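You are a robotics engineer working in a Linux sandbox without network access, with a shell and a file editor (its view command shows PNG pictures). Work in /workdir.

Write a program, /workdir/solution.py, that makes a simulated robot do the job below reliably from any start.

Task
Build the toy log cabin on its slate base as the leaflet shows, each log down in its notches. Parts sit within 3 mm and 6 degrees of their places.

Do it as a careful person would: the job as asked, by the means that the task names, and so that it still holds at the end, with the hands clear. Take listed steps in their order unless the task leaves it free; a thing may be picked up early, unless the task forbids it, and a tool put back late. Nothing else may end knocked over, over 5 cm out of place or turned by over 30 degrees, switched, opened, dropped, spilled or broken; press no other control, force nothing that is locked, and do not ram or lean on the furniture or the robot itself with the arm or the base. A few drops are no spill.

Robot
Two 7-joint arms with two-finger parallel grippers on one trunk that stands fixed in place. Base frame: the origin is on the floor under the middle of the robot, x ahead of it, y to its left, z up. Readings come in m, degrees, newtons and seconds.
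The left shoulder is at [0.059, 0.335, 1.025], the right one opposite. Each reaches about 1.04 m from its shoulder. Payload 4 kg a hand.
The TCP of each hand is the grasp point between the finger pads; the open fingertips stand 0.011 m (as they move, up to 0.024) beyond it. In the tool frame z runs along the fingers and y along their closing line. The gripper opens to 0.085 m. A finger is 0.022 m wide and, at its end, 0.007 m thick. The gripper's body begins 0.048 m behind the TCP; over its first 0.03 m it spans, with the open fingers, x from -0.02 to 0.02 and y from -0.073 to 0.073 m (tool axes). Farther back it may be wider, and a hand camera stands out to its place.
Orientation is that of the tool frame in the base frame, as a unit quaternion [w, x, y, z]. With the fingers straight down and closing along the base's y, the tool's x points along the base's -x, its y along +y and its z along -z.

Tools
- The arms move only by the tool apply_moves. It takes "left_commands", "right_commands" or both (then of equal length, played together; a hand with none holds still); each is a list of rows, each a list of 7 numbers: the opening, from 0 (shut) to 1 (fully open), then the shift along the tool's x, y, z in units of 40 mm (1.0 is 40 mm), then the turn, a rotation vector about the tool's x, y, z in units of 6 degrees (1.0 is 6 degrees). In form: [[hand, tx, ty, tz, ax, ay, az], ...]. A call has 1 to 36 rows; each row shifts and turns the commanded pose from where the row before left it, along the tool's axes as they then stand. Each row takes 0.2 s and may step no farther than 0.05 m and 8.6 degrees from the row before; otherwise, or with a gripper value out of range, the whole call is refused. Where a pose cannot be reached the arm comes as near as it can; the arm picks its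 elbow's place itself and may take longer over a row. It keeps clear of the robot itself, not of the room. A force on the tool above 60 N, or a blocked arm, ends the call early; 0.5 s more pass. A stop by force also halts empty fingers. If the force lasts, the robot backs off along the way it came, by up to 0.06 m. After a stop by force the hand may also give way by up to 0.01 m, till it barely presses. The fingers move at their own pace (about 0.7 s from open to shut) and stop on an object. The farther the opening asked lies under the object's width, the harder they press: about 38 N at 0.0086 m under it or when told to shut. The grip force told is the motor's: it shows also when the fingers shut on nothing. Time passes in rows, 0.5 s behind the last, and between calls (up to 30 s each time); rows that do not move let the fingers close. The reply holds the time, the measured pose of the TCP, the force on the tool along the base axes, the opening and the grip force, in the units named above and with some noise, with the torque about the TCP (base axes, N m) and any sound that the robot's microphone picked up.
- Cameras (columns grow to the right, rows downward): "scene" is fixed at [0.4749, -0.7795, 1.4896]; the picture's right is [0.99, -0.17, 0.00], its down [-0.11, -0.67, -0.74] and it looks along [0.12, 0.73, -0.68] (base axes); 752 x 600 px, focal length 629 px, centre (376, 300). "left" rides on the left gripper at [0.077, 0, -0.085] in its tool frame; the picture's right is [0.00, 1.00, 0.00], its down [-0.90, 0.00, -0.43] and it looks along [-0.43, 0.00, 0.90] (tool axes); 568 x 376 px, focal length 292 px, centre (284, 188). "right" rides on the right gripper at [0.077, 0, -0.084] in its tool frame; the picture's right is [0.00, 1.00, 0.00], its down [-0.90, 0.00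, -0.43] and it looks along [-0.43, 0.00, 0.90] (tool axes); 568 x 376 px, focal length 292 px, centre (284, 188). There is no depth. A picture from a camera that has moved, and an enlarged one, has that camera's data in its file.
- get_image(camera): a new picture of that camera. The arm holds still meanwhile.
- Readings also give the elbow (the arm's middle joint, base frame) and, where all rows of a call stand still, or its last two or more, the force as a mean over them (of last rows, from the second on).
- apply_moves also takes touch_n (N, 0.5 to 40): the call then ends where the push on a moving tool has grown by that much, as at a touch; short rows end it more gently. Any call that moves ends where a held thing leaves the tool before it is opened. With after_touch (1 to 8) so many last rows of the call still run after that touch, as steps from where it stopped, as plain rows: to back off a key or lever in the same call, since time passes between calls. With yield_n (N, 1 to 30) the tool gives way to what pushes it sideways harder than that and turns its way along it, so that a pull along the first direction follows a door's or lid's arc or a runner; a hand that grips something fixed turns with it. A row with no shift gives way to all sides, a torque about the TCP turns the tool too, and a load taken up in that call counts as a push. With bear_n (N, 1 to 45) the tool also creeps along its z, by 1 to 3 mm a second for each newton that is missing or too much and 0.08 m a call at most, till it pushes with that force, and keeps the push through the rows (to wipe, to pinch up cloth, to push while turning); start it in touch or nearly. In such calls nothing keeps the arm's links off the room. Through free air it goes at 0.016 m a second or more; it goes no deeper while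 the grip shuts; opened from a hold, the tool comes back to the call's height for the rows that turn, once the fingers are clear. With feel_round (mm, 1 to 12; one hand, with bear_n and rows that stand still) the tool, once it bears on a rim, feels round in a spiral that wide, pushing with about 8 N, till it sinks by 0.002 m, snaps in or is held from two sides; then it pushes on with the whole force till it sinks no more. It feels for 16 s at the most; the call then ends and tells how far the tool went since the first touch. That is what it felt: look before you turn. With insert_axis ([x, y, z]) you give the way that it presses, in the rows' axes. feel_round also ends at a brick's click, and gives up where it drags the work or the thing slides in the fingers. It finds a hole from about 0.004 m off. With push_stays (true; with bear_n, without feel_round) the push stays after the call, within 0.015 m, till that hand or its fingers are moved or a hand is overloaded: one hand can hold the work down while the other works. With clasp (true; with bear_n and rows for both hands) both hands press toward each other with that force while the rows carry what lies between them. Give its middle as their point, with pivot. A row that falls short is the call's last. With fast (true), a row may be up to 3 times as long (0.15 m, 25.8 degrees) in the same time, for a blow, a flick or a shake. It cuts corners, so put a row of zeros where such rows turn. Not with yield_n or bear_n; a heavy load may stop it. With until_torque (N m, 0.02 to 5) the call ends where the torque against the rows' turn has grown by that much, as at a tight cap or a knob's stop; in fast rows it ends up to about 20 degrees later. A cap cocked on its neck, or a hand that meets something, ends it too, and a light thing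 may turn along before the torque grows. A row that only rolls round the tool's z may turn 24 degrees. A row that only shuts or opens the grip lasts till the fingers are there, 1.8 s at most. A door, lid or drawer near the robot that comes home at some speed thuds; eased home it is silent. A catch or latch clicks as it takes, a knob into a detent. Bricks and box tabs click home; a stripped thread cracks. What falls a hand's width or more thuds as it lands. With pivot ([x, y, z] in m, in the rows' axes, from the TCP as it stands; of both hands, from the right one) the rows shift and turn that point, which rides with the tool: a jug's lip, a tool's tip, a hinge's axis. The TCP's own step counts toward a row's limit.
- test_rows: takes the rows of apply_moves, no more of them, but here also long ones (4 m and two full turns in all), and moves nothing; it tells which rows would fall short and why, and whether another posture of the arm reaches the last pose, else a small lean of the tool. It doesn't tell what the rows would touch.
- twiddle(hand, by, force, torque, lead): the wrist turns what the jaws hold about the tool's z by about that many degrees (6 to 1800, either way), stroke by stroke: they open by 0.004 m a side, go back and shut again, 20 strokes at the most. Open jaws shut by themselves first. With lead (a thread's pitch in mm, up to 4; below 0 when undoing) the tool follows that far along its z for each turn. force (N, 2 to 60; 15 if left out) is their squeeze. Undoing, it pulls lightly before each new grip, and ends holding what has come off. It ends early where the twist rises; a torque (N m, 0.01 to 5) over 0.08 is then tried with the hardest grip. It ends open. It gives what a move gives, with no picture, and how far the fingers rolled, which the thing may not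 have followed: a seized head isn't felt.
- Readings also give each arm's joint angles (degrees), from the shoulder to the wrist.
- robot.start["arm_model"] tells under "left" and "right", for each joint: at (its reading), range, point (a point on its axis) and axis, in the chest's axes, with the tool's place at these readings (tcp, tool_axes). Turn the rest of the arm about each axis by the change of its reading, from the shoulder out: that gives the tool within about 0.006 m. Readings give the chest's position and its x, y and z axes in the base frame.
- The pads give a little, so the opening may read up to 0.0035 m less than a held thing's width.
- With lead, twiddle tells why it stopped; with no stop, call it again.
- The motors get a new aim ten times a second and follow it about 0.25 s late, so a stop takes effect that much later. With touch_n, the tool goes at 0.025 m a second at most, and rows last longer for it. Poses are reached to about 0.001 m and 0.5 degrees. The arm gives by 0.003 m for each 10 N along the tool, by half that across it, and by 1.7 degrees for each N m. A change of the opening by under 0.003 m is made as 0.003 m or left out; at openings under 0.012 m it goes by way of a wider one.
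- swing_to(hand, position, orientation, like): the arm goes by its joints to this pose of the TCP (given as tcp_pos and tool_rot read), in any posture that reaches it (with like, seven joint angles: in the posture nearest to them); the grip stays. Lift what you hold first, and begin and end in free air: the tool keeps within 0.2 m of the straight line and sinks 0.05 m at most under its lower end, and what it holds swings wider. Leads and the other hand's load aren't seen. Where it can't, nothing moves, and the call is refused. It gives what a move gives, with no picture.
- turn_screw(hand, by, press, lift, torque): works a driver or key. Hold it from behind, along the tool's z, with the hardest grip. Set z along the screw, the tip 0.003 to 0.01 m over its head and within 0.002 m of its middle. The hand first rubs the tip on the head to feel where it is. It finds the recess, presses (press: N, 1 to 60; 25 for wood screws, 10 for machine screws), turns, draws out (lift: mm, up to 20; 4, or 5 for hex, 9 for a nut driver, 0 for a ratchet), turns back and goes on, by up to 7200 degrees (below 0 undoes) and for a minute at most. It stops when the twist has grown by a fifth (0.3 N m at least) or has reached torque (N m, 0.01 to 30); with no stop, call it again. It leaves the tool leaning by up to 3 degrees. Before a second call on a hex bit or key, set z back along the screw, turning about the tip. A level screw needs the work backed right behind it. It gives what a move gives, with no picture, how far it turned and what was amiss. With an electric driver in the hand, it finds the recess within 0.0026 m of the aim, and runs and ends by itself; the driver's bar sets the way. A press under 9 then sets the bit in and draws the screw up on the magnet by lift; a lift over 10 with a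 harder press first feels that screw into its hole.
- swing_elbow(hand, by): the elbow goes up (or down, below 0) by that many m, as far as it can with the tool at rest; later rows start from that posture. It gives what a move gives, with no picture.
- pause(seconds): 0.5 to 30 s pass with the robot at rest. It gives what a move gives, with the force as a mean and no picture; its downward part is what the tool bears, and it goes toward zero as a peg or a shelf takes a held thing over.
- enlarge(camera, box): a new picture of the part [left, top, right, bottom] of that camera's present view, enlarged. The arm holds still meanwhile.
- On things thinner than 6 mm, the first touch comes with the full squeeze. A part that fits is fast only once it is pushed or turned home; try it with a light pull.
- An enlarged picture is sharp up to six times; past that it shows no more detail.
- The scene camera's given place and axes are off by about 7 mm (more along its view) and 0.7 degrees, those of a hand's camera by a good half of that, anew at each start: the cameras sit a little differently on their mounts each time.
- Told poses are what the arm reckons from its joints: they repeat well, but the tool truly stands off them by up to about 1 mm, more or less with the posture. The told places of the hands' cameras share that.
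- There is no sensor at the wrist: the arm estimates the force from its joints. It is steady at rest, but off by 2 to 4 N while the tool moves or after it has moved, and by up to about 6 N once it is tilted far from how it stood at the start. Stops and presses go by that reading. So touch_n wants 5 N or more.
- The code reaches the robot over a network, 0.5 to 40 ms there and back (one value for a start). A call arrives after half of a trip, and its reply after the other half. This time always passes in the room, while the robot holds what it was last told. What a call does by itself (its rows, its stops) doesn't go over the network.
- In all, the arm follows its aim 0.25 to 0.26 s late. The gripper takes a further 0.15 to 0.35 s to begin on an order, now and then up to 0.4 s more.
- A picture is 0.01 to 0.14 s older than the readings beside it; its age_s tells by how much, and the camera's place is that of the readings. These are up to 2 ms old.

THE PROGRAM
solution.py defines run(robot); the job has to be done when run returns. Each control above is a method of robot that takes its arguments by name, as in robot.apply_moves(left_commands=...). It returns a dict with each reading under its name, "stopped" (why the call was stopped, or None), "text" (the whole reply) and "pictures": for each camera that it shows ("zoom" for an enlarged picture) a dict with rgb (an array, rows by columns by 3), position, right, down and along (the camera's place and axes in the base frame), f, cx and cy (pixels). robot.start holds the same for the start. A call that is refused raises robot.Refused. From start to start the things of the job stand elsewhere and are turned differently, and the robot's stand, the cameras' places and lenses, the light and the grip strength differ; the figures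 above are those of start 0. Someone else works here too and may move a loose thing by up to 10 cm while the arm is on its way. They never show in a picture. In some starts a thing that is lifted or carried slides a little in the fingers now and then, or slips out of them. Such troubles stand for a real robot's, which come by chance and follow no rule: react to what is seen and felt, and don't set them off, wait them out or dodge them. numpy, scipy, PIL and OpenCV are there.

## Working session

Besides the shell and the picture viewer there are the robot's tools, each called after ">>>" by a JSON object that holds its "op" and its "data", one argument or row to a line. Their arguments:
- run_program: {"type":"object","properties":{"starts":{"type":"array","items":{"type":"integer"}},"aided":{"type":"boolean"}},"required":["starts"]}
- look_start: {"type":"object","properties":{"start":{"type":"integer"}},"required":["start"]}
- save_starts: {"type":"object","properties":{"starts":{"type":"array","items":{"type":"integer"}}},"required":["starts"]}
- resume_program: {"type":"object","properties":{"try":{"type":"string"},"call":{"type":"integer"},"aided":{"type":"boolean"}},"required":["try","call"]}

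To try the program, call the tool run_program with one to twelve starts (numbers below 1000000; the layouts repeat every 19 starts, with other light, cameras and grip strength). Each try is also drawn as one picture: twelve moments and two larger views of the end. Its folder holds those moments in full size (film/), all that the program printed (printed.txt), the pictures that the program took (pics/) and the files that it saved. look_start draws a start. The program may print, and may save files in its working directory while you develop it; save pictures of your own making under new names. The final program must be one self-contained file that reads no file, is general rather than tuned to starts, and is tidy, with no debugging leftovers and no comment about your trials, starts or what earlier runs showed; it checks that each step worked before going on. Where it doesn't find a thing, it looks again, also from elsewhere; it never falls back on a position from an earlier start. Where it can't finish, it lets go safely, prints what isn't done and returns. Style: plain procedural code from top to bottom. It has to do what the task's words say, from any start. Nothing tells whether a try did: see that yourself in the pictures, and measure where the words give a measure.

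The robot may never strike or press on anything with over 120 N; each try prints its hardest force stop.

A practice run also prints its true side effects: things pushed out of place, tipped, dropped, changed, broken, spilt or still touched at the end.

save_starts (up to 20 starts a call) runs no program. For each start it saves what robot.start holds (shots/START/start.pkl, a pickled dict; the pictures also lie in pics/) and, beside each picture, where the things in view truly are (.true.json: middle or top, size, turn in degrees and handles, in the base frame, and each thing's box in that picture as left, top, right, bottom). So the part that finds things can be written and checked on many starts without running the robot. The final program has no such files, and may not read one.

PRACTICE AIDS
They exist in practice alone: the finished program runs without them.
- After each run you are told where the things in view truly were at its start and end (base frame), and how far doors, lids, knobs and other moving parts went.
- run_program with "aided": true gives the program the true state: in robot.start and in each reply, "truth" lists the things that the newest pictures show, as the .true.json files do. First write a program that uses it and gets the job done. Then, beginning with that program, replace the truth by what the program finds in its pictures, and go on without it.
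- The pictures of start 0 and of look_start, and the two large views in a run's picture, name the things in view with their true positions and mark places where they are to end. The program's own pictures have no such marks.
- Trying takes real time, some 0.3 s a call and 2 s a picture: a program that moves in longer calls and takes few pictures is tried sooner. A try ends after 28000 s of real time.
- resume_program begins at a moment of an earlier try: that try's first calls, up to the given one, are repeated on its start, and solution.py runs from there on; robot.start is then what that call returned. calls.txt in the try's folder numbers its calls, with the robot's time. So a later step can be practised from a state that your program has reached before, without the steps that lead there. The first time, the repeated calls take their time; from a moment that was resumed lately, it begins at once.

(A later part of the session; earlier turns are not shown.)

```bash
cd /workdir && cat src/a_geom.py src/b_vision.py
```

```text
"""Builds the toy log cabin on its slate base, course by course as the leaflet shows.

Parts are found by colour and then measured by fitting their solid models to the edges in the hand
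cameras' pictures. Every part is measured again in the hand just above its place, set down by touch and
checked by eye. Lengths are in metres and angles in degrees unless a name says otherwise.
"""
import functools
import itertools

import cv2
import numpy as np
from scipy.spatial import ConvexHull
from scipy.spatial.transform import Rotation

MM = 0.001


# ---------------------------------------------------------------- poses

def pose(x=0.0, y=0.0, z=0.0, yaw=0.0, pitch=0.0, roll=0.0):
    T = np.eye(4)
    T[:3, :3] = Rotation.from_euler('ZYX', [yaw, pitch, roll], degrees=True).as_matrix()
    T[:3, 3] = x, y, z
    return T


def nudge(step):
    """The pose for a shift and a rotation vector (radians)."""
    T = np.eye(4)
    T[:3, :3] = Rotation.from_rotvec(step[3:]).as_matrix()
    T[:3, 3] = step[:3]
    return T


def offset(A, B):
    """B as seen from A: a shift and a rotation vector (radians)."""
    D = inv(A) @ B
    return np.r_[D[:3, 3], Rotation.from_matrix(D[:3, :3]).as_rotvec()]


def inv(T):
    out = np.eye(4)
    out[:3, :3] = T[:3, :3].T
    out[:3, 3] = -T[:3, :3].T @ T[:3, 3]
    return out


def moved(T, points):
    return points @ T[:3, :3].T + T[:3, 3]


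def shifted(T, by):
    out = T.copy()
    out[:3, 3] += by
    return out


def heading(T):
    return np.degrees(np.arctan2(T[1, 0], T[0, 0]))


def slant(T):
    return np.degrees(np.arccos(np.clip(T[2, 2], -1, 1)))


def spread(x, y, z, about_x, about_y, about_z):
    """How far a pose may be off, from millimetres and degrees."""
    return np.r_[np.array([x, y, z]) * MM, np.radians([about_x, about_y, about_z])]


# ---------------------------------------------------------------- solid models (given in millimetres)

def solid(points, paint):
    points = np.array(points, float) * MM
    planes = []
    for plane in ConvexHull(points).equations:
        if not any(plane[:3] @ other[:3] > 1 - 1e-8 for other in planes):
            planes.append(plane)
    return {'points': points, 'planes': np.array(planes), 'paint': paint}


def block(xs, ys, zs, paint):
    return solid(list(itertools.product(xs, ys, zs)), paint)


def shape(solids, spacing=3.5 * MM):
    """A thing made of convex solids, with points along its edges."""
    rows = []
    for piece in solids:
        points, planes = piece['points'], piece['planes']
        on = np.abs(points @ planes[:, :3].T + planes[:, 3]) < 1e-7
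        for i, j in itertools.combinations(range(len(planes)), 2):
            ends = points[on[:, i] & on[:, j]]
            if len(ends) < 2 or piece['paint'] == 'blind':
                continue
            a = ends[np.argmax(np.linalg.norm(ends - ends[0], axis=1))]
            b = ends[np.argmax(np.linalg.norm(ends - a, axis=1))]
            length = np.linalg.norm(b - a)
            count = max(1, int(length / spacing))
            for t in (np.arange(count) + 0.5) / count:
                rows.append(np.r_[a + t * (b - a), (b - a) / length, planes[i, :3], planes[j, :3]])
    return {'solids': solids, 'edges': np.array(rows).reshape(-1, 12),
            'points': np.vstack([piece['points'] for piece in solids])}


def distances(points, solids):
    """How far each point lies outside these solids; below zero inside."""
    return np.min([(points @ piece['planes'][:, :3].T + piece['planes'][:, 3]).max(1) for piece in solids], axis=0)


LOG_RADIUS, LOG_HEIGHT, NOTCH = 13.6, 24.0, 28.0
WALL_X, WALL_Y = 65.0, 45.0
SLATE, RIDGE, SLOPE = 16.0, 57.0, 28.0


def log_solids(length, notches, x=0.0, across=False, lowest=-LOG_HEIGHT / 2):
    def section(top):
        limit = np.arcsin(top / LOG_RADIUS)
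        angles = np.linspace(-limit, limit, 8 if top > LOG_HEIGHT / 3 else 4)
        return [(side * LOG_RADIUS * np.cos(a), max(lowest, LOG_RADIUS * np.sin(a))) for a in angles for side in (-1, 1)]

    cuts = [-length / 2] + [n + side * NOTCH / 2 for n in notches for side in (-1, 1)] + [length / 2]
    solids = []
    for k in range(len(cuts) - 1):
        outline = section(LOG_HEIGHT / 4 if k % 2 else LOG_HEIGHT / 2)
        solids.append(solid([(x + w, c, z) if across else (c, w, z) for c in cuts[k:k + 2] for w, z in outline], 'log'))
    return solids


def base_solids():
    """The origin is on top of the slate under the cabin's middle; x points to the chimney, y to the back."""
    solids = [block((-114.5, 144.5), (-94.5, 94.5), (-SLATE, 0), 'slate'), block((126, 131), (-26, 26), (0, 7), 'stone')]
    for side in (-1, 1):
        solids.append(block((80, 131), (side * 26, side * 31), (0, 7), 'stone'))
        solids += log_solids(154, (-WALL_Y, WALL_Y), side * WALL_X, True, 0.0)
    return solids


def gable_solids():
    def plank(outline):
        return solid([(x, y, z) for x, z in outline for y in (-13.2, 13.2)], 'gable')

    c, s = np.cos(np.radians(SLOPE)), np.sin(np.radians(SLOPE))
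    solids = [plank([(0, RIDGE)] + list(itertools.product((-77, 77), (6, RIDGE - 77 * s / c)))),
              plank(itertools.product((-31, 31), (0, 6))), block((-8, 8), (-13.4, 13.4), (20, 38), 'black')]
    for side in (-1, 1):
        solids.append(plank(itertools.product((side * 59, side * 77), (0, 6))))
        solids.append(plank([(side * (a * c + h * s), RIDGE - a * s + h * c) for a in (80, 87.5) for h in (0, 6)]))
    return solids


def roof_solids():
    ribs = [block((-33.4, 33.4), (y - 6, y + 6), (4, 15.5), 'roof') for y in (-70, 0, 70)]
    return [block((-39.5, 39.5), (-88, 88), (0, 4), 'roof')] + ribs


def chimney_solids():
    return [block((-22.3, 22.3), (-25, 25), (0, 50), 'stone'), block((-3.2, 22.3), (-15, 15), (50, 142), 'stone'),
            block((2, 17), (-9, 9), (142, 142.2), 'black')]


SHAPES = {'base': shape(base_solids()), 'gable': shape(gable_solids()), 'roof': shape(roof_solids()),
          'chimney': shape(chimney_solids()), 'stub log': shape(log_solids(64, (0,))),
          'long log': shape(log_solids(194, (-WALL_X, WALL_X))), 'short log': shape(log_solids(154, (-WALL_Y, WALL_Y)))}

FULL_OPENING = 0.085


def fingertip(opening):
    """How far the fingertips stand beyond the TCP: they swing forward as they close."""
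    return np.sqrt(0.057 ** 2 - (opening / 2 - 0.0057) ** 2) - 0.0327


def finger_shape(opening):
    """The pads with their plates; the knuckles behind them only hide things."""
    tip, half = fingertip(opening) / MM, opening / 2 / MM
    outline = [(side * x, tip + z) for side in (-1, 1) for x, z in ((10.9, -37.3), (10.9, -4), (9.7, -1.2), (6.9, 0))]
    solids = []
    for side in (-1, 1):
        for depths, paint in (((0.15, 1.65), 'pad'), ((1.65, 6.9), 'plate')):
            solids.append(solid([(x, side * (half + y), z) for x, z in outline for y in depths], paint))
        solids.append(block((-6, 6), (side * (half + 7), side * (half + 13)), (tip - 40, tip - 11), 'blind'))
        knuckle = ((half + 1, tip - 39), (half + 32, tip - 42), (5, -75), (50, -85))
        solids.append(solid([(x, side * y, z) for x in (-19, 19) for y, z in knuckle], 'blind'))
    return shape(solids, 2 * MM)


@functools.cache
def hand_points(opening):
    """Points all over the fingers, the gripper's body, its camera and the wrist, in the tool's frame."""
    tip, half = fingertip(opening) / MM, opening / 2 / MM
    boxes = [((-22, 22), (-48, 48), (-95, -70)), ((-42, 42), (-42, 42), (-250, -90)), ((62, 98), (-15, 15), (-114, -76)),
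             ((40, 85), (-45, 45), (-190, -125)), ((-60, -38), (-14, 14), (-135, -86))]
    boxes += [((-20, 20), (side * half, side * (half + 31)), (-75, tip - 40)) for side in (-1, 1)]
    fingers = finger_shape(opening)
    points = [fingers['points'], fingers['edges'][::2, :3]]
    for box in boxes:
        grid = np.stack(np.meshgrid(*[np.linspace(a, b, int(abs(b - a) / 16) + 2) for a, b in box]), -1).reshape(-1, 3)
        points.append(grid[((grid == grid.min(0)) | (grid == grid.max(0))).any(1)] * MM)
    return np.vstack(points)


# ---------------------------------------------------------------- fitting models to pictures
#
# A link is one adjustable pose. A body is a shape at the end of a chain of links, and a view is a picture
# taken from the end of such a chain.

def link(T):
    return {'T': T.copy()}


def whole(chain):
    T = np.eye(4)
    for part in chain:
        T = T @ part['T']
    return T


def make_body(kind, T):
    return {'kind': kind, 'shape': SHAPES[kind], 'chain': [link(T)]}


def where_is(body):
    return whole(body['chain'])


def gap(points, bodies, enough=0.03):
    """The least distance from these points to the bodies, up to a limit."""
    least = enough
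    for body in bodies:
        local, corners = moved(inv(where_is(body)), points), body['shape']['points']
        near = local[((local > corners.min(0) - least) & (local < corners.max(0) + least)).all(1)]
        if len(near):
            least = min(least, distances(near, body['shape']['solids']).min())
        if least <= 0:
            break
    return least


def camera_pose(picture):
    T = np.eye(4)
    T[:3, :3] = Rotation.from_matrix(np.c_[picture['right'], picture['down'], picture['along']]).as_matrix()
    T[:3, 3] = picture['position']
    return T


def make_view(picture, chain, riders=()):
    """The tones are brightness, red against green and yellow against blue. Riders are the hand and its load."""
    rgb = cv2.GaussianBlur(np.asarray(picture['rgb'], np.float32), (0, 0), 0.6)
    r, g, b = rgb.transpose(2, 0, 1)
    return {'rgb': rgb, 'tones': np.dstack([(r + g + b) / 3, r - g, (r + g) / 2 - b]).astype(np.float32), 'chain': chain,
            'f': picture['f'], 'centre': np.array([picture['cx'], picture['cy']]) - 0.5,
            'size': np.array(rgb.shape[1::-1]), 'riders': list(riders)}


def pixels(view, seen):
    return view['centre'] + view['f'] * seen[..., :2] / np.maximum(seen[..., 2:], 1e-3)


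def tones_at(view, where):
    flat = where.reshape(-1, 2).astype(np.float32)
    grid = np.resize(flat, (-(-len(flat) // 1024) * 1024, 2)).reshape(-1, 1024, 2)
    values = cv2.remap(view['tones'], grid, None, cv2.INTER_LINEAR, borderMode=cv2.BORDER_REPLICATE)
    return values.reshape(-1, 3)[:len(flat)].reshape(*where.shape[:-1], 3)


def cast(view, bodies, where):
    """What the models put at these pixels: depth, surface normal, paint and the body's number."""
    rays = np.c_[(where - view['centre']) / view['f'], np.ones(len(where))]
    depth, normal = np.full(len(rays), 9.0), np.zeros((len(rays), 3))
    paint, owner = np.full(len(rays), 'table', 'U6'), np.full(len(rays), -1)
    to_camera = inv(whole(view['chain']))
    for number, body in enumerate(bodies):
        T = to_camera @ whole(body['chain'])
        eye = inv(T)[:3, 3]
        for piece in body['shape']['solids']:
            corners = pixels(view, moved(T, piece['points']))
            near = np.flatnonzero(((where >= corners.min(0)) & (where <= corners.max(0))).all(1))
            if not len(near):
                continue
            normals = piece['planes'][:, :3] @ T[:3, :3].T
            rate = rays[near] @ normals.T
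            reach = -(piece['planes'][:, :3] @ eye + piece['planes'][:, 3]) / np.where(np.abs(rate) < 1e-12, 1e-12, rate)
            enters = np.where(rate < 0, reach, -9.0)
            first = enters.max(1)
            hit = (first <= np.where(rate < 0, 9.0, reach).min(1)) & (first > 0) & (first < depth[near])
            near = near[hit]
            depth[near], normal[near] = first[hit], normals[enters[hit].argmax(1)]
            paint[near], owner[near] = piece['paint'], number
    return depth, normal, paint, owner


def outline(view, bodies, wanted):
    """The points on the wanted bodies' edges that should show as edges in this view."""
    bodies = bodies + view['riders']
    to_camera = inv(whole(view['chain']))
    rows = [np.zeros((0, 10))]
    for number, body in enumerate(bodies):
        if not any(body is other for other in wanted):
            continue
        T, edges = to_camera @ whole(body['chain']), body['shape']['edges']
        seen = moved(T, edges[:, :3])
        faces = [(edges[:, k:k + 3] @ T[:3, :3].T * seen).sum(1) < 0 for k in (6, 9)]
        sharp = (edges[:, 6:9] * edges[:, 9:12]).sum(1) < 0.75
        at = pixels(view, seen)
        keep = ((faces[0] != faces[1]) | (faces[0] & sharp)) & (seen[:, 2] > 0.03)
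        keep &= ((at > 3) & (at < view['size'] - 4)).all(1)
        along = pixels(view, seen + 1e-4 * edges[:, 3:6] @ T[:3, :3].T) - at
        length = np.linalg.norm(along, axis=1)
        keep &= length > 0.25e-4 * view['f'] / np.maximum(seen[:, 2], 1e-3)
        across = np.c_[-along[:, 1], along[:, 0]] / np.maximum(length, 1e-9)[:, None]
        rows.append(np.c_[np.full(len(at), number), edges[:, :3], at, across, seen[:, 2], np.zeros(len(at))][keep])
    rows = np.vstack(rows)
    at, across = rows[:, 4:6], rows[:, 6:8]
    hits = cast(view, bodies, np.vstack([at, at + 1.3 * across, at - 1.3 * across, at + 4 * across, at - 4 * across]))
    depth, normal, paint, _ = [part.reshape(5, len(at), *part.shape[1:]) for part in hits]
    rows[:, 9] = paint[1] != paint[2]
    differs = (paint[1] != paint[2]) | ((normal[1] * normal[2]).sum(1) < 0.75) | (np.abs(depth[1] - depth[2]) > 5 * MM)
    hidden = (depth[0] < rows[:, 8] - 0.4 * MM) | ((paint == 'blind') & (depth < rows[:, 8])).any(0)
    rows = rows[differs & ~hidden]
    return {'view': view, 'bodies': bodies, 'owner': rows[:, 0].astype(int), 'local': rows[:, 1:4], 'at': rows[:, 4:6],
            'across': rows[:, 6:8], 'coloured': rows[:, 9] > 0}


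def scan(marks, reach):
    """Adds how strong an edge the picture has across each mark, every half pixel, and the strongest peaks."""
    steps = np.arange(-reach - 1, reach + 1.01, 0.5)
    across = marks['across'][:, None, None]
    along = across[..., ::-1] * [1, -1]
    where = marks['at'][:, None, None] + steps[None, :, None, None] * across + np.arange(-2, 3)[None, None, :, None] * along
    tones = tones_at(marks['view'], where).mean(2) if len(where) else np.zeros((0, len(steps), 3))
    weights = np.where(marks['coloured'][:, None, None], [0.7, 2.0, 1.4], [1.0, 1.0, 0.7])
    strength = np.linalg.norm((tones[:, 2:] - tones[:, :-2]) * weights, axis=2)
    left, middle, right = strength[:, :-2], strength[:, 1:-1], strength[:, 2:]
    contrast = middle / (tones[:, 2:-2, 0] + 15)
    peaks = np.where((middle > left) & (middle >= right), contrast, 0.0)
    place = steps[2:-2] + 0.25 * np.clip((right - left) / np.maximum(2 * middle - left - right, 1e-9), -1, 1)
    best = np.argsort(-peaks, axis=1)[:, :5]
    marks.update(steps=steps[2:-2], strength=clearness(contrast), peak_at=np.take_along_axis(place, best, 1),
                 peak=clearness(np.take_along_axis(peaks, best, 1)))
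    return marks


def clearness(strength):
    return strength ** 2 / (strength ** 2 + 0.09 ** 2)


def slopes(marks, links):
    """Where the marks now lie along their scan lines, and how that changes with each link."""
    view = marks['view']
    camera = whole(view['chain'])
    world = np.zeros((len(marks['at']), 3))
    numbers = np.unique(marks['owner'])
    for number in numbers:
        mine = marks['owner'] == number
        world[mine] = moved(whole(marks['bodies'][number]['chain']), marks['local'][mine])
    seen = moved(inv(camera), world)
    now = ((pixels(view, seen) - marks['at']) * marks['across']).sum(1)
    pull = np.c_[marks['across'], -(marks['across'] * seen[:, :2]).sum(1) / seen[:, 2]] * (view['f'] / seen[:, 2:])
    pull = pull @ camera[:3, :3].T
    J = np.zeros((len(world), 6 * len(links)))
    chains = [(view['chain'], np.ones(len(world), bool), -1)]
    chains += [(marks['bodies'][number]['chain'], marks['owner'] == number, 1) for number in numbers]
    for chain, mine, sign in chains:
        for depth, part in enumerate(chain):
            for k in [k for k, other in enumerate(links) if other is part]:
                T = whole(chain[:depth + 1])
                J[mine, 6 * k:6 * k + 3] += sign * pull[mine] @ T[:3, :3]
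                J[mine, 6 * k + 3:6 * k + 6] += sign * np.cross(world[mine] - T[:3, 3], pull[mine]) @ T[:3, :3]
    return now, J


def fit(views, bodies, wanted, free, reaches=(6, 3)):
    """Adjusts the free links, given as (link, expected pose, spread), till the models' edges meet the pictures'.

    Returns the spread that is left for each link."""
    links = [item[0] for item in free]
    stiffness = 1 / np.maximum(np.concatenate([item[2] for item in free]), 1e-7) ** 2
    H = np.diag(stiffness)
    for reach in reaches:
        scans = [scan(outline(view, bodies, wanted), reach) for view in views]
        for width in np.geomspace(reach / 2, 0.7, 6):
            H = np.diag(stiffness)
            g = -stiffness * np.concatenate([offset(expected, part['T']) for part, expected, _ in free])
            for marks in scans:
                now, J = slopes(marks, links)
                miss = marks['peak_at'] - now[:, None]
                share = marks['peak'] ** 2 * np.exp(-0.5 * (miss / width) ** 2)
                share /= share.sum(1, keepdims=True) + 0.15
                H += (J.T * share.sum(1)) @ J / 1.5 ** 2
                g += J.T @ (share * miss).sum(1) / 1.5 ** 2
            step = np.linalg.solve(H, g)
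            for k, part in enumerate(links):
                part['T'] = part['T'] @ nudge(step[6 * k:6 * k + 6])
    return np.sqrt(np.diag(np.linalg.inv(H))).reshape(-1, 6)


def support(views, bodies, body):
    """The share of the body's edges that the pictures confirm, and the number of points looked at."""
    found = []
    for view in views:
        marks = scan(outline(view, bodies, [body]), 3)
        found.extend((marks['peak'] * (np.abs(marks['peak_at']) < 1.2)).max(1, initial=0) > 0.3)
    return (float(np.mean(found)) if found else 0.0), len(found)
```

```bash
cd /workdir && cat src/c_motion.py src/f_plan.py
```

```text
# ---------------------------------------------------------------- moving the arms
#
# A bearing describes the tool by its place, the lean of its fingers from straight down (toward x and y) and
# its spin, which is zero with the camera on the far side.

DOWN = pose(roll=180)


def tool_pose(b):
    return nudge(np.r_[b[:3], np.radians([b[4], -b[3], 0])]) @ pose(yaw=b[5]) @ DOWN


def bearing(hand, T):
    """The spin is counted the way round that the wrist can turn."""
    z = T[:3, 2]
    flat = np.hypot(z[0], z[1])
    lean = z[:2] / max(flat, 1e-9) * np.degrees(np.arctan2(flat, -z[2]))
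    spin = -heading(inv(tool_pose([0, 0, 0, *lean, 0])) @ T)
    return np.r_[T[:3, 3], lean, hand['side'] * ((hand['side'] * spin + 215) % 360 - 215)]


def reading(job, hand):
    w, x, y, z = job['reply'][hand['name'] + '_tool_rot']
    return nudge(np.r_[job['reply'][hand['name'] + '_tcp_pos'], Rotation.from_quat([x, y, z, w]).as_rotvec()])


def width(job, hand):
    return job['reply'][hand['name'] + '_gripper_width']


def make_hand(job, name):
    start, model = job['reply'], job['reply']['arm_model'][name]
    joints, chest = np.array(model['point']), np.array(start['chest axes'])
    hand = {'name': name, 'side': 1 if name == 'left' else -1, 'opening': FULL_OPENING, 'load': None,
            'shoulder': start['chest position'] + joints[1] @ chest, 'wrist': np.linalg.norm(joints[5] - model['tcp']),
            'upper arm': np.linalg.norm(joints[3] - joints[1]), 'forearm': np.linalg.norm(joints[5] - joints[3])}
    hand['aim'] = reading(job, hand)
    hand['told'] = inv(hand['aim']) @ camera_pose(start['pictures'][name])
    hand['mount'] = link(hand['told'])
    return hand


def strain(hand, T):
    """How awkward this pose of the tool is for the arm: 0 if it is easy, infinite if it is out of reach."""
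    upper, fore = hand['upper arm'], hand['forearm']
    reach = T[:3, 3] - hand['wrist'] * T[:3, 2] - hand['shoulder']
    length = np.linalg.norm(reach)
    spare = upper + fore - length
    if spare < 6 * MM or length < 0.3 or T[2, 2] > -0.45:
        return np.inf
    out = reach / length
    down = out * out[2] - [0, 0, 1]
    cosine = (fore ** 2 + length ** 2 - upper ** 2) / (2 * fore * length)
    forearm = out * cosine + down / np.linalg.norm(down) * np.sqrt(1 - cosine ** 2)
    bend = np.degrees(np.arccos(forearm @ T[:3, 2])) * np.sign((T[:3, 2] - forearm) @ (down - out) + 0.3)
    spin = hand['side'] * bearing(hand, T)[5]
    if bend > 105 or not -165 < spin < 130:
        return np.inf
    excess = [1.7 * (1 - spare / 0.03), 1.2 * (1 - bend / 25), abs(spin + 15) / 50 - 2, -hand['side'] * T[1, 3] / 0.12]
    return float((np.maximum(excess, 0) ** 2).sum())


def between(hand, A, B, step, turn=8.0):
    """Evenly spaced poses from A (left out) to B."""
    a, b = bearing(hand, A), bearing(hand, B)
    change = b - a
    count = max(np.linalg.norm(change[:3]) / step, (np.linalg.norm(change[3:5]) + abs(change[5])) / turn)
    count = max(1, int(np.ceil(count - 1e-6)))
    return [tool_pose(a + change * (k + 1) / count) for k in range(count)]


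def nearest_along(path, T):
    """The pose on this path that is nearest to T."""
    weights, options = np.array([1, 1, 1, 0.1, 0.1, 0.1]), [(np.inf, T)]
    for A, B in zip(path, path[1:]):
        row, there = offset(A, B) * weights, offset(A, T) * weights
        share = np.clip(row @ there / max(row @ row, 1e-12), 0, 1)
        options.append((np.linalg.norm(there - share * row), A @ nudge(share * offset(A, B))))
    return min(options, key=lambda option: option[0])[1]


def follow(job, hand, goals, step=0.04, still=0, **options):
    """Takes the tool through these poses. Returns why it was stopped, or None.

    Rows count from the commanded pose, which is kept as the hand's aim."""
    path = [hand['aim']]
    for goal in goals:
        path += between(hand, path[-1], goal, step)
    path += path[-1:] * still
    for first in range(0, len(path) - 1, 36):
        stretch = path[first:first + 37]
        changes = np.array([offset(A, B) for A, B in zip(stretch, stretch[1:])])
        rows = np.c_[np.full(len(changes), hand['opening'] / FULL_OPENING), changes[:, :3] / 0.04, np.degrees(changes[:, 3:]) / 6]
        job['reply'] = job['robot'].apply_moves(**{hand['name'] + '_commands': rows.tolist()}, **options)
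        hand['aim'] = stretch[-1]
        if job['reply']['stopped']:
            note('stopped', job['reply']['stopped'], quiet='as was asked' in job['reply']['stopped'])
            hand['aim'] = nearest_along(stretch, reading(job, hand))
            break
    return job['reply']['stopped']


def reach_for(job, hand, goals, step=0.04, within=3 * MM):
    """A move through free air that ends at rest, and is made good if it ends off the goal."""
    for _ in range(3):
        if follow(job, hand, goals, step, still=2):
            return False
        now, goal = reading(job, hand), goals[-1]
        miss = now[:3, 3] - goal[:3, 3]
        if close(goal, now, within, 1.2):
            hand['aim'] = shifted(goal, miss / 2)
            return True
        note('short', fmt(offset(goal, now)), job['reply'][hand['name'] + '_joint angles'], quiet=close(goal, now, 3 * MM, 1.2))
        hand['aim'], goals = shifted(goal, miss * 0.8) if close(goal, now, 9, 1.2) else now, [goal]
    return close(goal, now, 3 * MM, 1.2)


def feel_for(job, hand, goal, force):
    """A slow, straight move that ends at a touch. Tells how much of the way is left."""
    way = goal[:3, 3] - hand['aim'][:3, 3]
    follow(job, hand, [goal], 5 * MM, touch_n=force)
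    return (goal[:3, 3] - reading(job, hand)[:3, 3]) @ way / np.linalg.norm(way)


def travel(job, hand, goal, margin=15 * MM):
    """Goes to the goal as low as the things on the table allow, and no farther out than at either end."""
    points = hand_points(round(max(width(job, hand), hand['opening']), 3))
    if hand['load']:
        points = np.vstack([moved(hand['grip']['T'], hand['load']['shape']['edges'][::3, :3]), points])
    path = [hand['aim']] + between(hand, hand['aim'], goal, 13 * MM, 2.6)
    farthest = np.array([(moved(T, points) @ [1, 0, -0.4] + 0.4 * T[2, 3]).max() for T in path])
    limit = np.maximum(np.linspace(farthest[0], farthest[-1], len(path)), job['free out to'])
    path = [shifted(T, [min(0, allowed - x), 0, 0]) for T, allowed, x in zip(path, limit, farthest)]
    heights = []
    for T in path:
        cloud = moved(T, points)
        lift = max(0, job['floor'] + LOG_HEIGHT * MM + 8 * MM - cloud[:, 2].min())
        while gap(cloud + [0, 0, lift], standing(job), margin) < margin:
            lift += 6 * MM
        heights.append(T[2, 3] + lift)
    heights = np.array([max(heights[max(0, k - 3):k + 4]) for k in range(len(path))])
    heights = np.minimum(np.maximum.accumulate(heights), np.maximum.accumulate(heights[::-1])[::-1])
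    path = [shifted(T, [0, 0, z - T[2, 3]]) for T, z in zip(path, heights)]
    rise = between(hand, hand['aim'], path[0], 20 * MM) + [path[0]]
    return reach_for(job, hand, rise + path[3:-1:3] + [path[-1]] + between(hand, path[-1], goal, 20 * MM), 0.045)


def standing(job):
    return job['cabin'] + job['loose']


def close(A, B, distance, angle):
    change = offset(A, B)
    return np.linalg.norm(change[:3]) < distance and np.degrees(np.linalg.norm(change[3:])) < angle


def set_fingers(job, hand, opening):
    hand['opening'] = min(opening, FULL_OPENING)
    return follow(job, hand, [], still=4)


def take_view(job, hand):
    """A picture from the hand's camera, which also shows the fingers and what they hold."""
    picture = job['robot'].get_image(camera=hand['name'])['pictures'][hand['name']]
    tool = link(camera_pose(picture) @ inv(hand['told']))
    riders = [{'shape': finger_shape(width(job, hand)), 'chain': [tool]}]
    if hand['load']:
        riders.append({'shape': hand['load']['shape'], 'chain': [tool, hand['grip']]})
    return dict(make_view(picture, [tool, hand['mount']], riders), told=tool['T'].copy())


def as_told(view, T):
    """A pose in the arm's own reckoning, which is slightly off from what the fitted view shows."""
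    return view['told'] @ inv(view['chain'][0]['T']) @ T


def viewpoint(hand, target, distance, lean=(25, 0), spin=0.0):
    """The tool's pose from which its camera looks at the target."""
    T = tool_pose([0, 0, 0, *lean, spin])
    return shifted(T, target - (T @ hand['told'] @ pose(z=distance))[:3, 3])


# ---------------------------------------------------------------- the leaflet's steps, and how to hold each part

def make_slot(kind, name, x, y, z, yaw=0.0):
    return {'kind': kind, 'name': f'{name} {kind}', 'T': pose(x * MM, y * MM, z * MM, yaw), 'part': None}


def leaflet():
    """The places of all parts in the base's frame, in the leaflet's order."""
    slots, walls = [], (('left', -WALL_X), ('right', WALL_X))
    for course, z in (('lower', LOG_HEIGHT / 2), ('upper', LOG_HEIGHT * 1.5)):
        slots.append(make_slot('long log', f'{course} back', 0, WALL_Y, z))
        slots += [make_slot('stub log', f'{course} {side}', x, -WALL_Y, z) for side, x in walls]
        slots += [make_slot('short log', f'{course} {side}', x, 0, z + LOG_HEIGHT / 2, 90) for side, x in walls]
    eaves = LOG_HEIGHT * 2.5
    slots += [make_slot('long log', name, 0, y, eaves) for name, y in (('top back', WALL_Y), ('top front', -WALL_Y))]
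    slots += [make_slot('gable', side, x, 0, eaves, 90) for side, x in walls]
    slots.append(make_slot('chimney', 'stone', 102.6, 0, 0))
    for side, yaw in (('back', 90), ('front', -90)):
        slots.append(make_slot('roof', side, 0, 0, eaves + RIDGE, yaw))
        slots[-1]['T'] = slots[-1]['T'] @ pose(pitch=SLOPE) @ pose(x=40.5 * MM)
    return slots


CROSSINGS = {'long log': [(-WALL_X, 0), (WALL_X, 0)], 'short log': [(-WALL_Y, 0), (WALL_Y, 0)], 'stub log': [(0, 0)],
             'gable': [(-WALL_Y, 0), (WALL_Y, 0)], 'roof': [(30, -WALL_X), (30, WALL_X)], 'chimney': [(0, 0)]}


def bed(job, slot):
    """The place in the base's frame as the parts under it truly lie, for they have some play."""
    points = moved(slot['T'], np.array([(x, y, 0) for x, y in CROSSINGS[slot['kind']]]) * MM)
    shifts = np.zeros(points.shape)
    for part, (k, point) in itertools.product(job['cabin'][1:], enumerate(points)):
        local = moved(inv(part['place']), point)
        if (np.abs(local) < part['shape']['points'].max(0))[:2].all():
            shifts[k, :2] = (moved(part['chain'][1]['T'], local) - point)[:2]
    span, middle = points[-1] - points[0], points.mean(0)
    yaw = np.degrees(np.cross(span, shifts[-1] - shifts[0])[2] / max(span @ span, 1e-9))
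    return pose(*(middle + shifts.mean(0)), yaw) @ pose(*-middle) @ slot['T']


def likenesses(kind):
    """The turns that leave a part looking the same."""
    yaws, rolls = (0,) if kind == 'chimney' else (0, 180), (0, 180) if 'log' in kind else (0,)
    return [pose(yaw=yaw, roll=roll) for yaw in yaws for roll in rolls]


def grips(kind):
    """Ways to hold a part: the tool's pose in the part's frame, the width between the pads and a cost.

    The tool may lean along the pads' faces, and on a round log also across them."""
    def grip(point, yaw, size, lean, deep, roll=0, cost=0.0):
        T = pose(*np.array(point) * MM, yaw) @ pose(roll=roll) @ pose(pitch=-lean) @ DOWN
        return {'T': T @ pose(z=deep * MM - fingertip(size * MM)), 'width': size * MM,
                'cost': cost + ((lean - 15) / 20) ** 2 + (roll / 18) ** 2}

    leans = range(-20, 41, 10)
    if kind == 'stub log':
        return [grip((0, 0, 0), yaw, 64, lean, deep, cost=(6 - deep) / 4) for yaw in (90, 270) for lean in leans for deep in (6, 3)]
    if 'log' in kind:
        return [grip((0, 0, 0), yaw, 27, lean, deep, roll, (7 - deep) / 4) for yaw in (0, 180) for lean in leans
                for deep in (7, 5, 3) for roll in (0, -8, 8, -14, 14, -20, 20, -26, 26)]
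    if kind == 'gable':
        return [grip((0, 0, 30), yaw, 26.4, lean, 4) for yaw in (0, 180) for lean in leans]
    if kind == 'chimney':
        return [grip((9.5, 0, 122), yaw, 25.5 if yaw % 180 else 30, lean, 6) for yaw in (0, 90, 180, 270) for lean in leans]
    found = []
    for yaw, lean, x in itertools.product((0, 180), range(-10, 56, 5), (-14, 0, 14)):
        corners = moved(pose(pitch=-lean) @ DOWN, finger_shape(0.012)['solids'][0]['points'] - [0, 0, fingertip(0.012)])
        found.append(grip((x, 0, 5.5 - corners[:, 2].min() / MM), yaw, 12, lean, 0, cost=abs(x) / 14))
    return found


def lead_in(kind):
    """Where a part waits to be measured and where it comes down, as shifts from its place."""
    if kind == 'chimney':
        return pose(x=18 * MM, z=24 * MM), pose(x=-0.4 * MM)
    if kind == 'roof':
        return pose(z=24 * MM), pose(x=-1.2 * MM)
    return pose(z=28 * MM), pose()


BACK_OFF = pose(z=-55 * MM)


def room(job, T, size, play, others):
    """How much room the hand has on its way to this pose and while it shuts."""
    wide, shut = hand_points(size + 2 * play), hand_points(size)
    cloud = np.vstack([moved(T, shut)] + [moved(T @ pose(z=-back * MM), wide) for back in (0, 12, 30, 55)])
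    return min(gap(cloud, others, 6 * MM), 2 * (cloud[:, 2].min() - job['floor']))


def choose(job, slot, parts):
    """The best part, hand and grip for this place, or None."""
    kind, cabin = slot['kind'], where_is(job['cabin'][0])
    options, ways = [], grips(kind)
    for part, hand, way in itertools.product(parts, job['hands'], ways):
        for start in [where_is(part) @ turn for turn in likenesses(kind) if turn[0, 0] > 0]:
            pick = start @ way['T']
            cost = way['cost'] + strain(hand, pick)
            for turn in [turn for turn in likenesses(kind) if turn[2, 2] > 0 and cost < np.inf]:
                seat = cabin @ slot['T'] @ turn
                place = seat @ way['T']
                total = cost + strain(hand, place) + 3 * np.linalg.norm(place[:3, 3] - pick[:3, 3])
                if total < np.inf:
                    total += 0.3 * (strain(hand, shifted(pick, [0, 0, 0.05])) + strain(hand, shifted(place, [0, 0, 0.04])))
                    total += abs(bearing(hand, place)[5] - bearing(hand, pick)[5]) / 120
                    options.append((total, part, hand, way, start, turn, pick, place))
    best = {'cost': np.inf}
    for cost, part, hand, way, start, turn, pick, place in sorted(options, key=lambda option: option[0]):
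        if cost >= best['cost']:
            break
        others = [body for body in standing(job) if body is not part]
        there = room(job, place, way['width'], 3 * MM, others)
        for play in (6 * MM, 4 * MM, 2.5 * MM) if there > 1 * MM else ():
            here = room(job, pick, way['width'], play, others)
            total = cost + sum(max(0, 1 - space / (5 * MM)) ** 2 * 4 for space in (here, there, play))
            if here > 1 * MM and total < best['cost']:
                best = {'cost': total, 'part': part, 'hand': hand, 'grip': way['T'], 'width': way['width'], 'play': play,
                        'start': inv(where_is(part)) @ start, 'turn': turn}
                best['note'] = (np.round([here * 1e3, there * 1e3, play * 1e3], 1), bearing(hand, pick).round(2), bearing(hand, place).round(2))  # note
    return best if 'part' in best else None
```

```bash
cd /workdir && cat src/g_build.py dev/z_dev.py build.sh
```

```text
# ---------------------------------------------------------------- picking up and setting down

TOOL_LEEWAY = spread(2, 2, 2, 0.2, 0.2, 0.2)


def without(bodies, body):
    return [other for other in bodies if other is not body]


def register(job, view, reaches=(9, 5, 2)):
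    """Finds where the hand truly is among the known things."""
    fit([view], standing(job), standing(job), [(view['chain'][0], view['told'], TOOL_LEEWAY)], reaches)


def holding(job, hand):
    return abs(width(job, hand) - hand['size']) < 4.5 * MM


def back_off(job, hand):
    reach_for(job, hand, [hand['aim'] @ BACK_OFF], 15 * MM)


def pick(job, plan):
    """Looks at the part from close by, takes it and tells whether it is in the hand."""
    hand, part = plan['hand'], plan['part']
    take_turn(job, hand)
    hand['opening'], hand['size'] = plan['width'] + 2 * plan['play'], plan['width']
    expected = where_is(part)
    if not travel(job, hand, expected @ plan['start'] @ plan['grip'] @ BACK_OFF):
        return False
    view = take_view(job, hand)
    register(job, view)
    share = slide_to_fit([view], without(standing(job), part), part, (8, 4, 2), spread(4, 4, 0.7, 0, 0, 4))
    note('pre', '%.2f' % share, 'tool', fmt(offset(view['told'], view['chain'][0]['T'])), 'part', fmt(offset(expected, where_is(part))), view=view, job=job)
    if share < 0.6:
        return False
    goal = as_told(view, where_is(part) @ plan['start'] @ plan['grip'])
    reach_for(job, hand, [goal @ pose(z=-40 * MM)], within=1.2 * MM)
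    left = feel_for(job, hand, goal, 7)
    if left > 2 * MM:
        note('blocked', left)
        back_off(job, hand)
        return False
    hand['grip'] = link(inv(reading(job, hand)) @ goal @ inv(plan['grip']))
    hand['grip']['T'][1, 3] = inv(plan['grip'])[1, 3]
    set_fingers(job, hand, 0.0)
    note('grip', width(job, hand), job['reply'][hand['name'] + '_contact_force'], fmt(offset(goal, reading(job, hand))))
    if not holding(job, hand):
        set_fingers(job, hand, plan['width'] + 2 * plan['play'])
        back_off(job, hand)
        return False
    hand['load'], job['loose'] = part, without(job['loose'], part)
    return True


def measure_load(job, hand):
    """Measures the held part and the cabin in one picture. Returns the view if both are made out."""
    view = take_view(job, hand)
    fingers, load = view['riders']
    register(job, view)
    before, slide, results = hand['grip']['T'], link(np.eye(4)), []
    pads = pose(z=fingertip(hand['size']) - 8 * MM)
    grip = link(inv(pads) @ before)
    load['chain'] = [view['chain'][0], link(pads), slide, grip]
    roll = 2 if hand['load']['kind'] in ('long log', 'short log') else 0
    slips = sorted(itertools.product((0, -7, 7), (0, 7), (0, -9, 9, -18, 18)), key=np.linalg.norm)
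    for x, z, pitch in slips:
        slide['T'], grip['T'] = pose(x=x * MM, z=z * MM, pitch=pitch), inv(pads) @ before
        free = [(slide, slide['T'], spread(3, 0.7, 3, 0.5, 3, 0.7)), (grip, grip['T'], spread(0, 0, 0, roll, 0, 0))]
        fit([view], standing(job), [load], free, (9, 5, 2))
        results.append((support([view], standing(job), load)[0], pads @ slide['T'] @ grip['T']))
        if results[-1][0] > 0.75:
            break
    share, hand['grip']['T'] = max(results, key=lambda result: result[0])
    load['chain'] = [view['chain'][0], hand['grip']]
    cabin_share = support([view], standing(job), job['cabin'][0])[0]
    note('load', len(results), '%.2f %.2f' % (share, cabin_share), 'tool', fmt(offset(view['told'], view['chain'][0]['T'])), 'grip', fmt(offset(before, hand['grip']['T'])), view=view, job=job)
    return view if share > 0.5 and cabin_share > 0.5 else None


def let_go(job, hand):
    """Eases off, opens a little and draws back. The part is then a loose one, where the hand left it."""
    part = hand['load']
    follow(job, hand, [shifted(hand['aim'], (reading(job, hand) - hand['aim'])[:3, 3] * 0.8)])
    part['chain'] = [link(reading(job, hand) @ hand['grip']['T'])]
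    set_fingers(job, hand, hand['size'] + 7 * MM)
    hand['load'] = None
    job['loose'].append(part)
    back_off(job, hand)


def lay_aside(job, hand):
    """Sets the held part down on the nearest free spot of the table."""
    part, grip = hand['load'], hand['grip']['T']
    now = hand['aim'] @ grip
    upright = max(likenesses(part['kind']), key=lambda turn: (now @ turn)[2, 2] + turn[0, 0] / 10)
    cloud = np.vstack([moved(grip, part['shape']['edges'][::3, :3]), hand_points(hand['size'] + 20 * MM)])
    spots = [pose(x, hand['side'] * y, job['floor'], heading(now @ upright) + yaw) @ resting(part['kind']) @ upright @ inv(grip)
             for x in np.arange(0.6, 0.8, 0.03) for y in np.arange(0.0, 0.5, 0.03) for yaw in (0, -45, 45, -90, 90)]
    for spot in sorted(spots, key=lambda spot: strain(hand, spot) + 10 * np.linalg.norm((spot - hand['aim'])[:3, 3])):
        if gap(moved(spot, cloud), standing(job), 25 * MM) >= 25 * MM:
            if travel(job, hand, shifted(spot, [0, 0, 25 * MM])):
                feel_for(job, hand, shifted(spot, [0, 0, -10 * MM]), 5)
            break
    let_go(job, hand)


def lies_off(job, hand, goal, turn):
    """Where the held part is now, seen from where it is to be."""
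    return (inv(goal) @ reading(job, hand) @ hand['grip']['T'] @ turn)[:3, 3]


def slide_to(job, hand, goal, turn, x=0.0, y=0.0, down=0.0):
    """Shifts the held part sideways to this spot in the goal's frame, and presses it further. Tells how high it stands."""
    at = lies_off(job, hand, goal, turn)
    follow(job, hand, [shifted(hand['aim'], goal[:3, :3] @ [x - at[0], y - at[1], -down])], 0.7 * MM, still=1)
    return lies_off(job, hand, goal, turn)[2]


def work_in(job, hand, goal, turn):
    """Lowers the part by touch. If it lands on a rim, it is slid to and fro under a light push till it drops in."""
    tool = goal @ turn @ inv(hand['grip']['T'])
    up = goal[:3, 2]
    reach_for(job, hand, [shifted(tool, up * 15 * MM), shifted(tool, up * 10 * MM)], 10 * MM, 0.6 * MM)
    note('ready', np.round(lies_off(job, hand, goal, turn) * 1e3, 1), job['reply'][hand['name'] + '_joint angles'])
    feel_for(job, hand, shifted(hand['aim'], -up * 12 * MM), 5)
    x, y, high = lies_off(job, hand, goal, turn)
    note('touch', np.round(lies_off(job, hand, goal, turn) * 1e3, 1), job['reply'][hand['name'] + '_contact_force'])
    if high > 1.2 * MM:
        high = slide_to(job, hand, goal, turn, x, y, 3 * MM)
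    sweep = [0.0, -1.0, -2.0, -0.8, 0.4, 1.3, 2.2]
    spots = [(x, 0) for x in sweep[:3] + [-3.0]] if hand['load']['kind'] == 'roof' else [(0, y) for y in sweep] + [(x, 0) for x in sweep]
    rim = high
    for x, y in np.array(spots) * MM:
        if high < max(3.5 * MM, rim - 1 * MM) or not holding(job, hand):
            break
        high = slide_to(job, hand, goal, turn, x, y)
        note('slide', np.round(lies_off(job, hand, goal, turn) * 1e3, 1), job['reply'][hand['name'] + '_contact_force'])
    for _ in range(4):
        if high < 1.2 * MM or high > max(3.5 * MM, rim - 1 * MM) or not holding(job, hand):
            break
        high = slide_to(job, hand, goal, turn, *lies_off(job, hand, goal, turn)[:2], 3 * MM)
        note('press', np.round(lies_off(job, hand, goal, turn) * 1e3, 1), job['reply'][hand['name'] + '_contact_force'])
    return holding(job, hand) and high < 1.8 * MM


def set_down(job, hand, slot, turn):
    """Lowers the held part into its place. Tells whether it went all the way down."""
    waiting, entry = lead_in(slot['kind'])
    base = where_is(job['cabin'][0])
    seat = base @ bed(job, slot)
    if not travel(job, hand, seat @ waiting @ turn @ inv(hand['grip']['T'])):
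        return False
    for yaw in (0, 0.5, -0.5):
        view = measure_load(job, hand) if holding(job, hand) else None
        if view is None:
            return False
        if work_in(job, hand, as_told(view, seat @ entry @ pose(yaw=yaw)), turn):
            middle = as_told(view, seat if slot['kind'] == 'roof' else base @ slot['T'])
            if np.linalg.norm(lies_off(job, hand, middle, turn)[:2]) > 0.6 * MM:
                slide_to(job, hand, middle, turn)
                note('centre', np.round(lies_off(job, hand, middle, turn) * 1e3, 1), job['reply'][hand['name'] + '_contact_force'])
            return True
        hover = as_told(view, seat @ waiting @ turn @ inv(hand['grip']['T']))
        reach_for(job, hand, [shifted(hand['aim'], seat[:3, 2] * 16 * MM), hover], 10 * MM)
    return False


def misplacement(job, part, slot):
    """How far the part is from this place: a distance and an angle."""
    errors = [offset(where_is(job['cabin'][0]) @ slot['T'], where_is(part) @ turn) for turn in likenesses(part['kind'])]
    error = min(errors, key=lambda error: np.linalg.norm(error[3:]))
    note('seat', slot['name'], fmt(error))
    return np.linalg.norm(error[:3]), np.degrees(np.linalg.norm(error[3:]))


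def confirm(job, hand, part, slot):
    """Looks at the part that was just set down, and counts it as built in if it lies in its place."""
    view = take_view(job, hand)
    base = job['cabin'][0]
    seat = link(slot['T'] @ min(likenesses(part['kind']), key=lambda turn: np.linalg.norm(offset(where_is(base) @ slot['T'] @ turn, where_is(part))[3:])))
    part['chain'], part['place'] = [base['chain'][0], seat], seat['T']
    free = [(view['chain'][0], view['told'], TOOL_LEEWAY), (seat, seat['T'], spread(1.5, 1.5, 0.7, 1, 1, 2))]
    fit([view], standing(job), standing(job), free, (9, 5, 2))
    share = support([view], standing(job), part)[0]
    distance, angle = misplacement(job, part, slot)
    note('confirm', '%.2f' % share, view=view, job=job)
    if share > 0.55 and distance < 2.4 * MM and angle < 5:
        job['loose'], slot['part'] = without(job['loose'], part), part
        job['cabin'].append(part)
    else:
        part['chain'] = [link(where_is(part))]
    return slot['part'] is not None


def fill(job, slot):
    for attempt in range(4):
        plan = choose(job, slot, [part for part in job['loose'] if part['kind'] == slot['kind']])
        note('PLAN', slot['name'], *([plan['hand']['name'], '%.1f' % plan['cost'], *plan['note']] if plan else []), job=job)
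        if plan and pick(job, plan):
            hand, part = plan['hand'], plan['part']
            if set_down(job, hand, slot, plan['turn']):
                let_go(job, hand)
                if confirm(job, hand, part, slot):
                    return True
            elif holding(job, hand):
                lay_aside(job, hand)
            else:
                note('LOST', width(job, hand), fmt(offset(where_is(job['cabin'][0]), reading(job, hand))))
                hand['load'] = None
        survey(job)
    return False


def run(robot):
    job = {'robot': robot, 'reply': robot.start, 'cabin': [], 'loose': [], 'working': None, 'floor': 0.0, 'free out to': 9.0}
    job['hands'] = [make_hand(job, name) for name in ('left', 'right')]
    for hand in job['hands']:
        take_turn(job, hand)
    slots = leaflet()
    if first_survey(job):
        for slot in slots:
            if not fill(job, slot):
                break
    park(job, job['working'])
    print('Not done:', [slot['name'] for slot in slots if not slot['part']])


import pickle, time
from PIL import Image
np.set_printoptions(suppress=True, linewidth=200)
NOTES = {'n': 0, 'file': None, 'job': None, 'truth': None}
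def fmt(v): return '[' + ' '.join('%.1f' % x for x in np.r_[v[:3] * 1000, np.degrees(v[3:])]) + ']'
def note(tag, *values, view=None, job=None, quiet=False):
    NOTES['job'] = job or NOTES['job']
    if NOTES['file'] is None: NOTES['file'] = open('notes.txt', 'w')
    t = NOTES['job']['reply']['t'] if NOTES['job'] else 0
    extra = ''
    if view is not None:
        NOTES['n'] += 1; extra = '#%d' % NOTES['n']
        bodies = standing(job)
        im = cv2.resize((255 * (view['rgb'] / 255) ** 0.7).astype(np.uint8), None, fx=1.5, fy=1.5, interpolation=cv2.INTER_CUBIC)
        m = scan(outline(view, bodies, bodies + view['riders']), 3)
        for a, o in zip(m['at'], (m['peak'] * (np.abs(m['peak_at']) < 1.2)).max(1, initial=0) > 0.3):
            cv2.circle(im, tuple(int(v) for v in ((a + 0.5) * 1.5 - 0.5) * 16), 14, (0, 255, 0) if o else (255, 0, 255), -1, cv2.LINE_AA, 4)
        Image.fromarray(im).save('v%03d.jpg' % NOTES['n'], quality=88)
        strip = lambda b: {'kind': b.get('kind'), 'chain': b['chain']}
        pickle.dump(dict(view={k: (v.astype(np.float16) if k == 'rgb' else v) for k, v in view.items() if k not in ('tones', 'colours')}, cabin=[strip(b) for b in job['cabin']], loose=[strip(b) for b in job['loose']], truth=NOTES['truth']), open('v%03d.pkl' % NOTES['n'], 'wb'))
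    print('%4.0f' % t, ('~' if quiet else '') + tag, *values, extra, file=NOTES['file'], flush=True)
_run = run
class Spy:
    def __init__(self, robot): self._r = robot
    def __getattr__(self, k):
        v = getattr(self._r, k)
        if k in ('start', 'Refused'): return v
        def call(*a, **kw):
            r = v(*a, **kw)
            if r.get('truth') and r.get('pictures'): NOTES['truth'] = r['truth']
            if 'sound' in r['text'] or 'hear' in r['text']: note('SOUND', [l for l in r['text'].split('\n') if 'sound' in l or 'hear' in l])
            return r
        return call
def run(robot):
    _run(Spy(robot))
    note('END', 'cpu %.0f' % time.process_time())
#!/bin/bash
cd /workdir
if [ "$1" = final ]; then
  cat src/[a-z]_*.py | grep -v -E '^\s*note\(|# note$' > solution.py
else
  cat src/[a-z]_*.py dev/z_dev.py > solution.py
fi
python3 -c "compile(open('solution.py').read(),'solution.py','exec')" && wc -l solution.py
```

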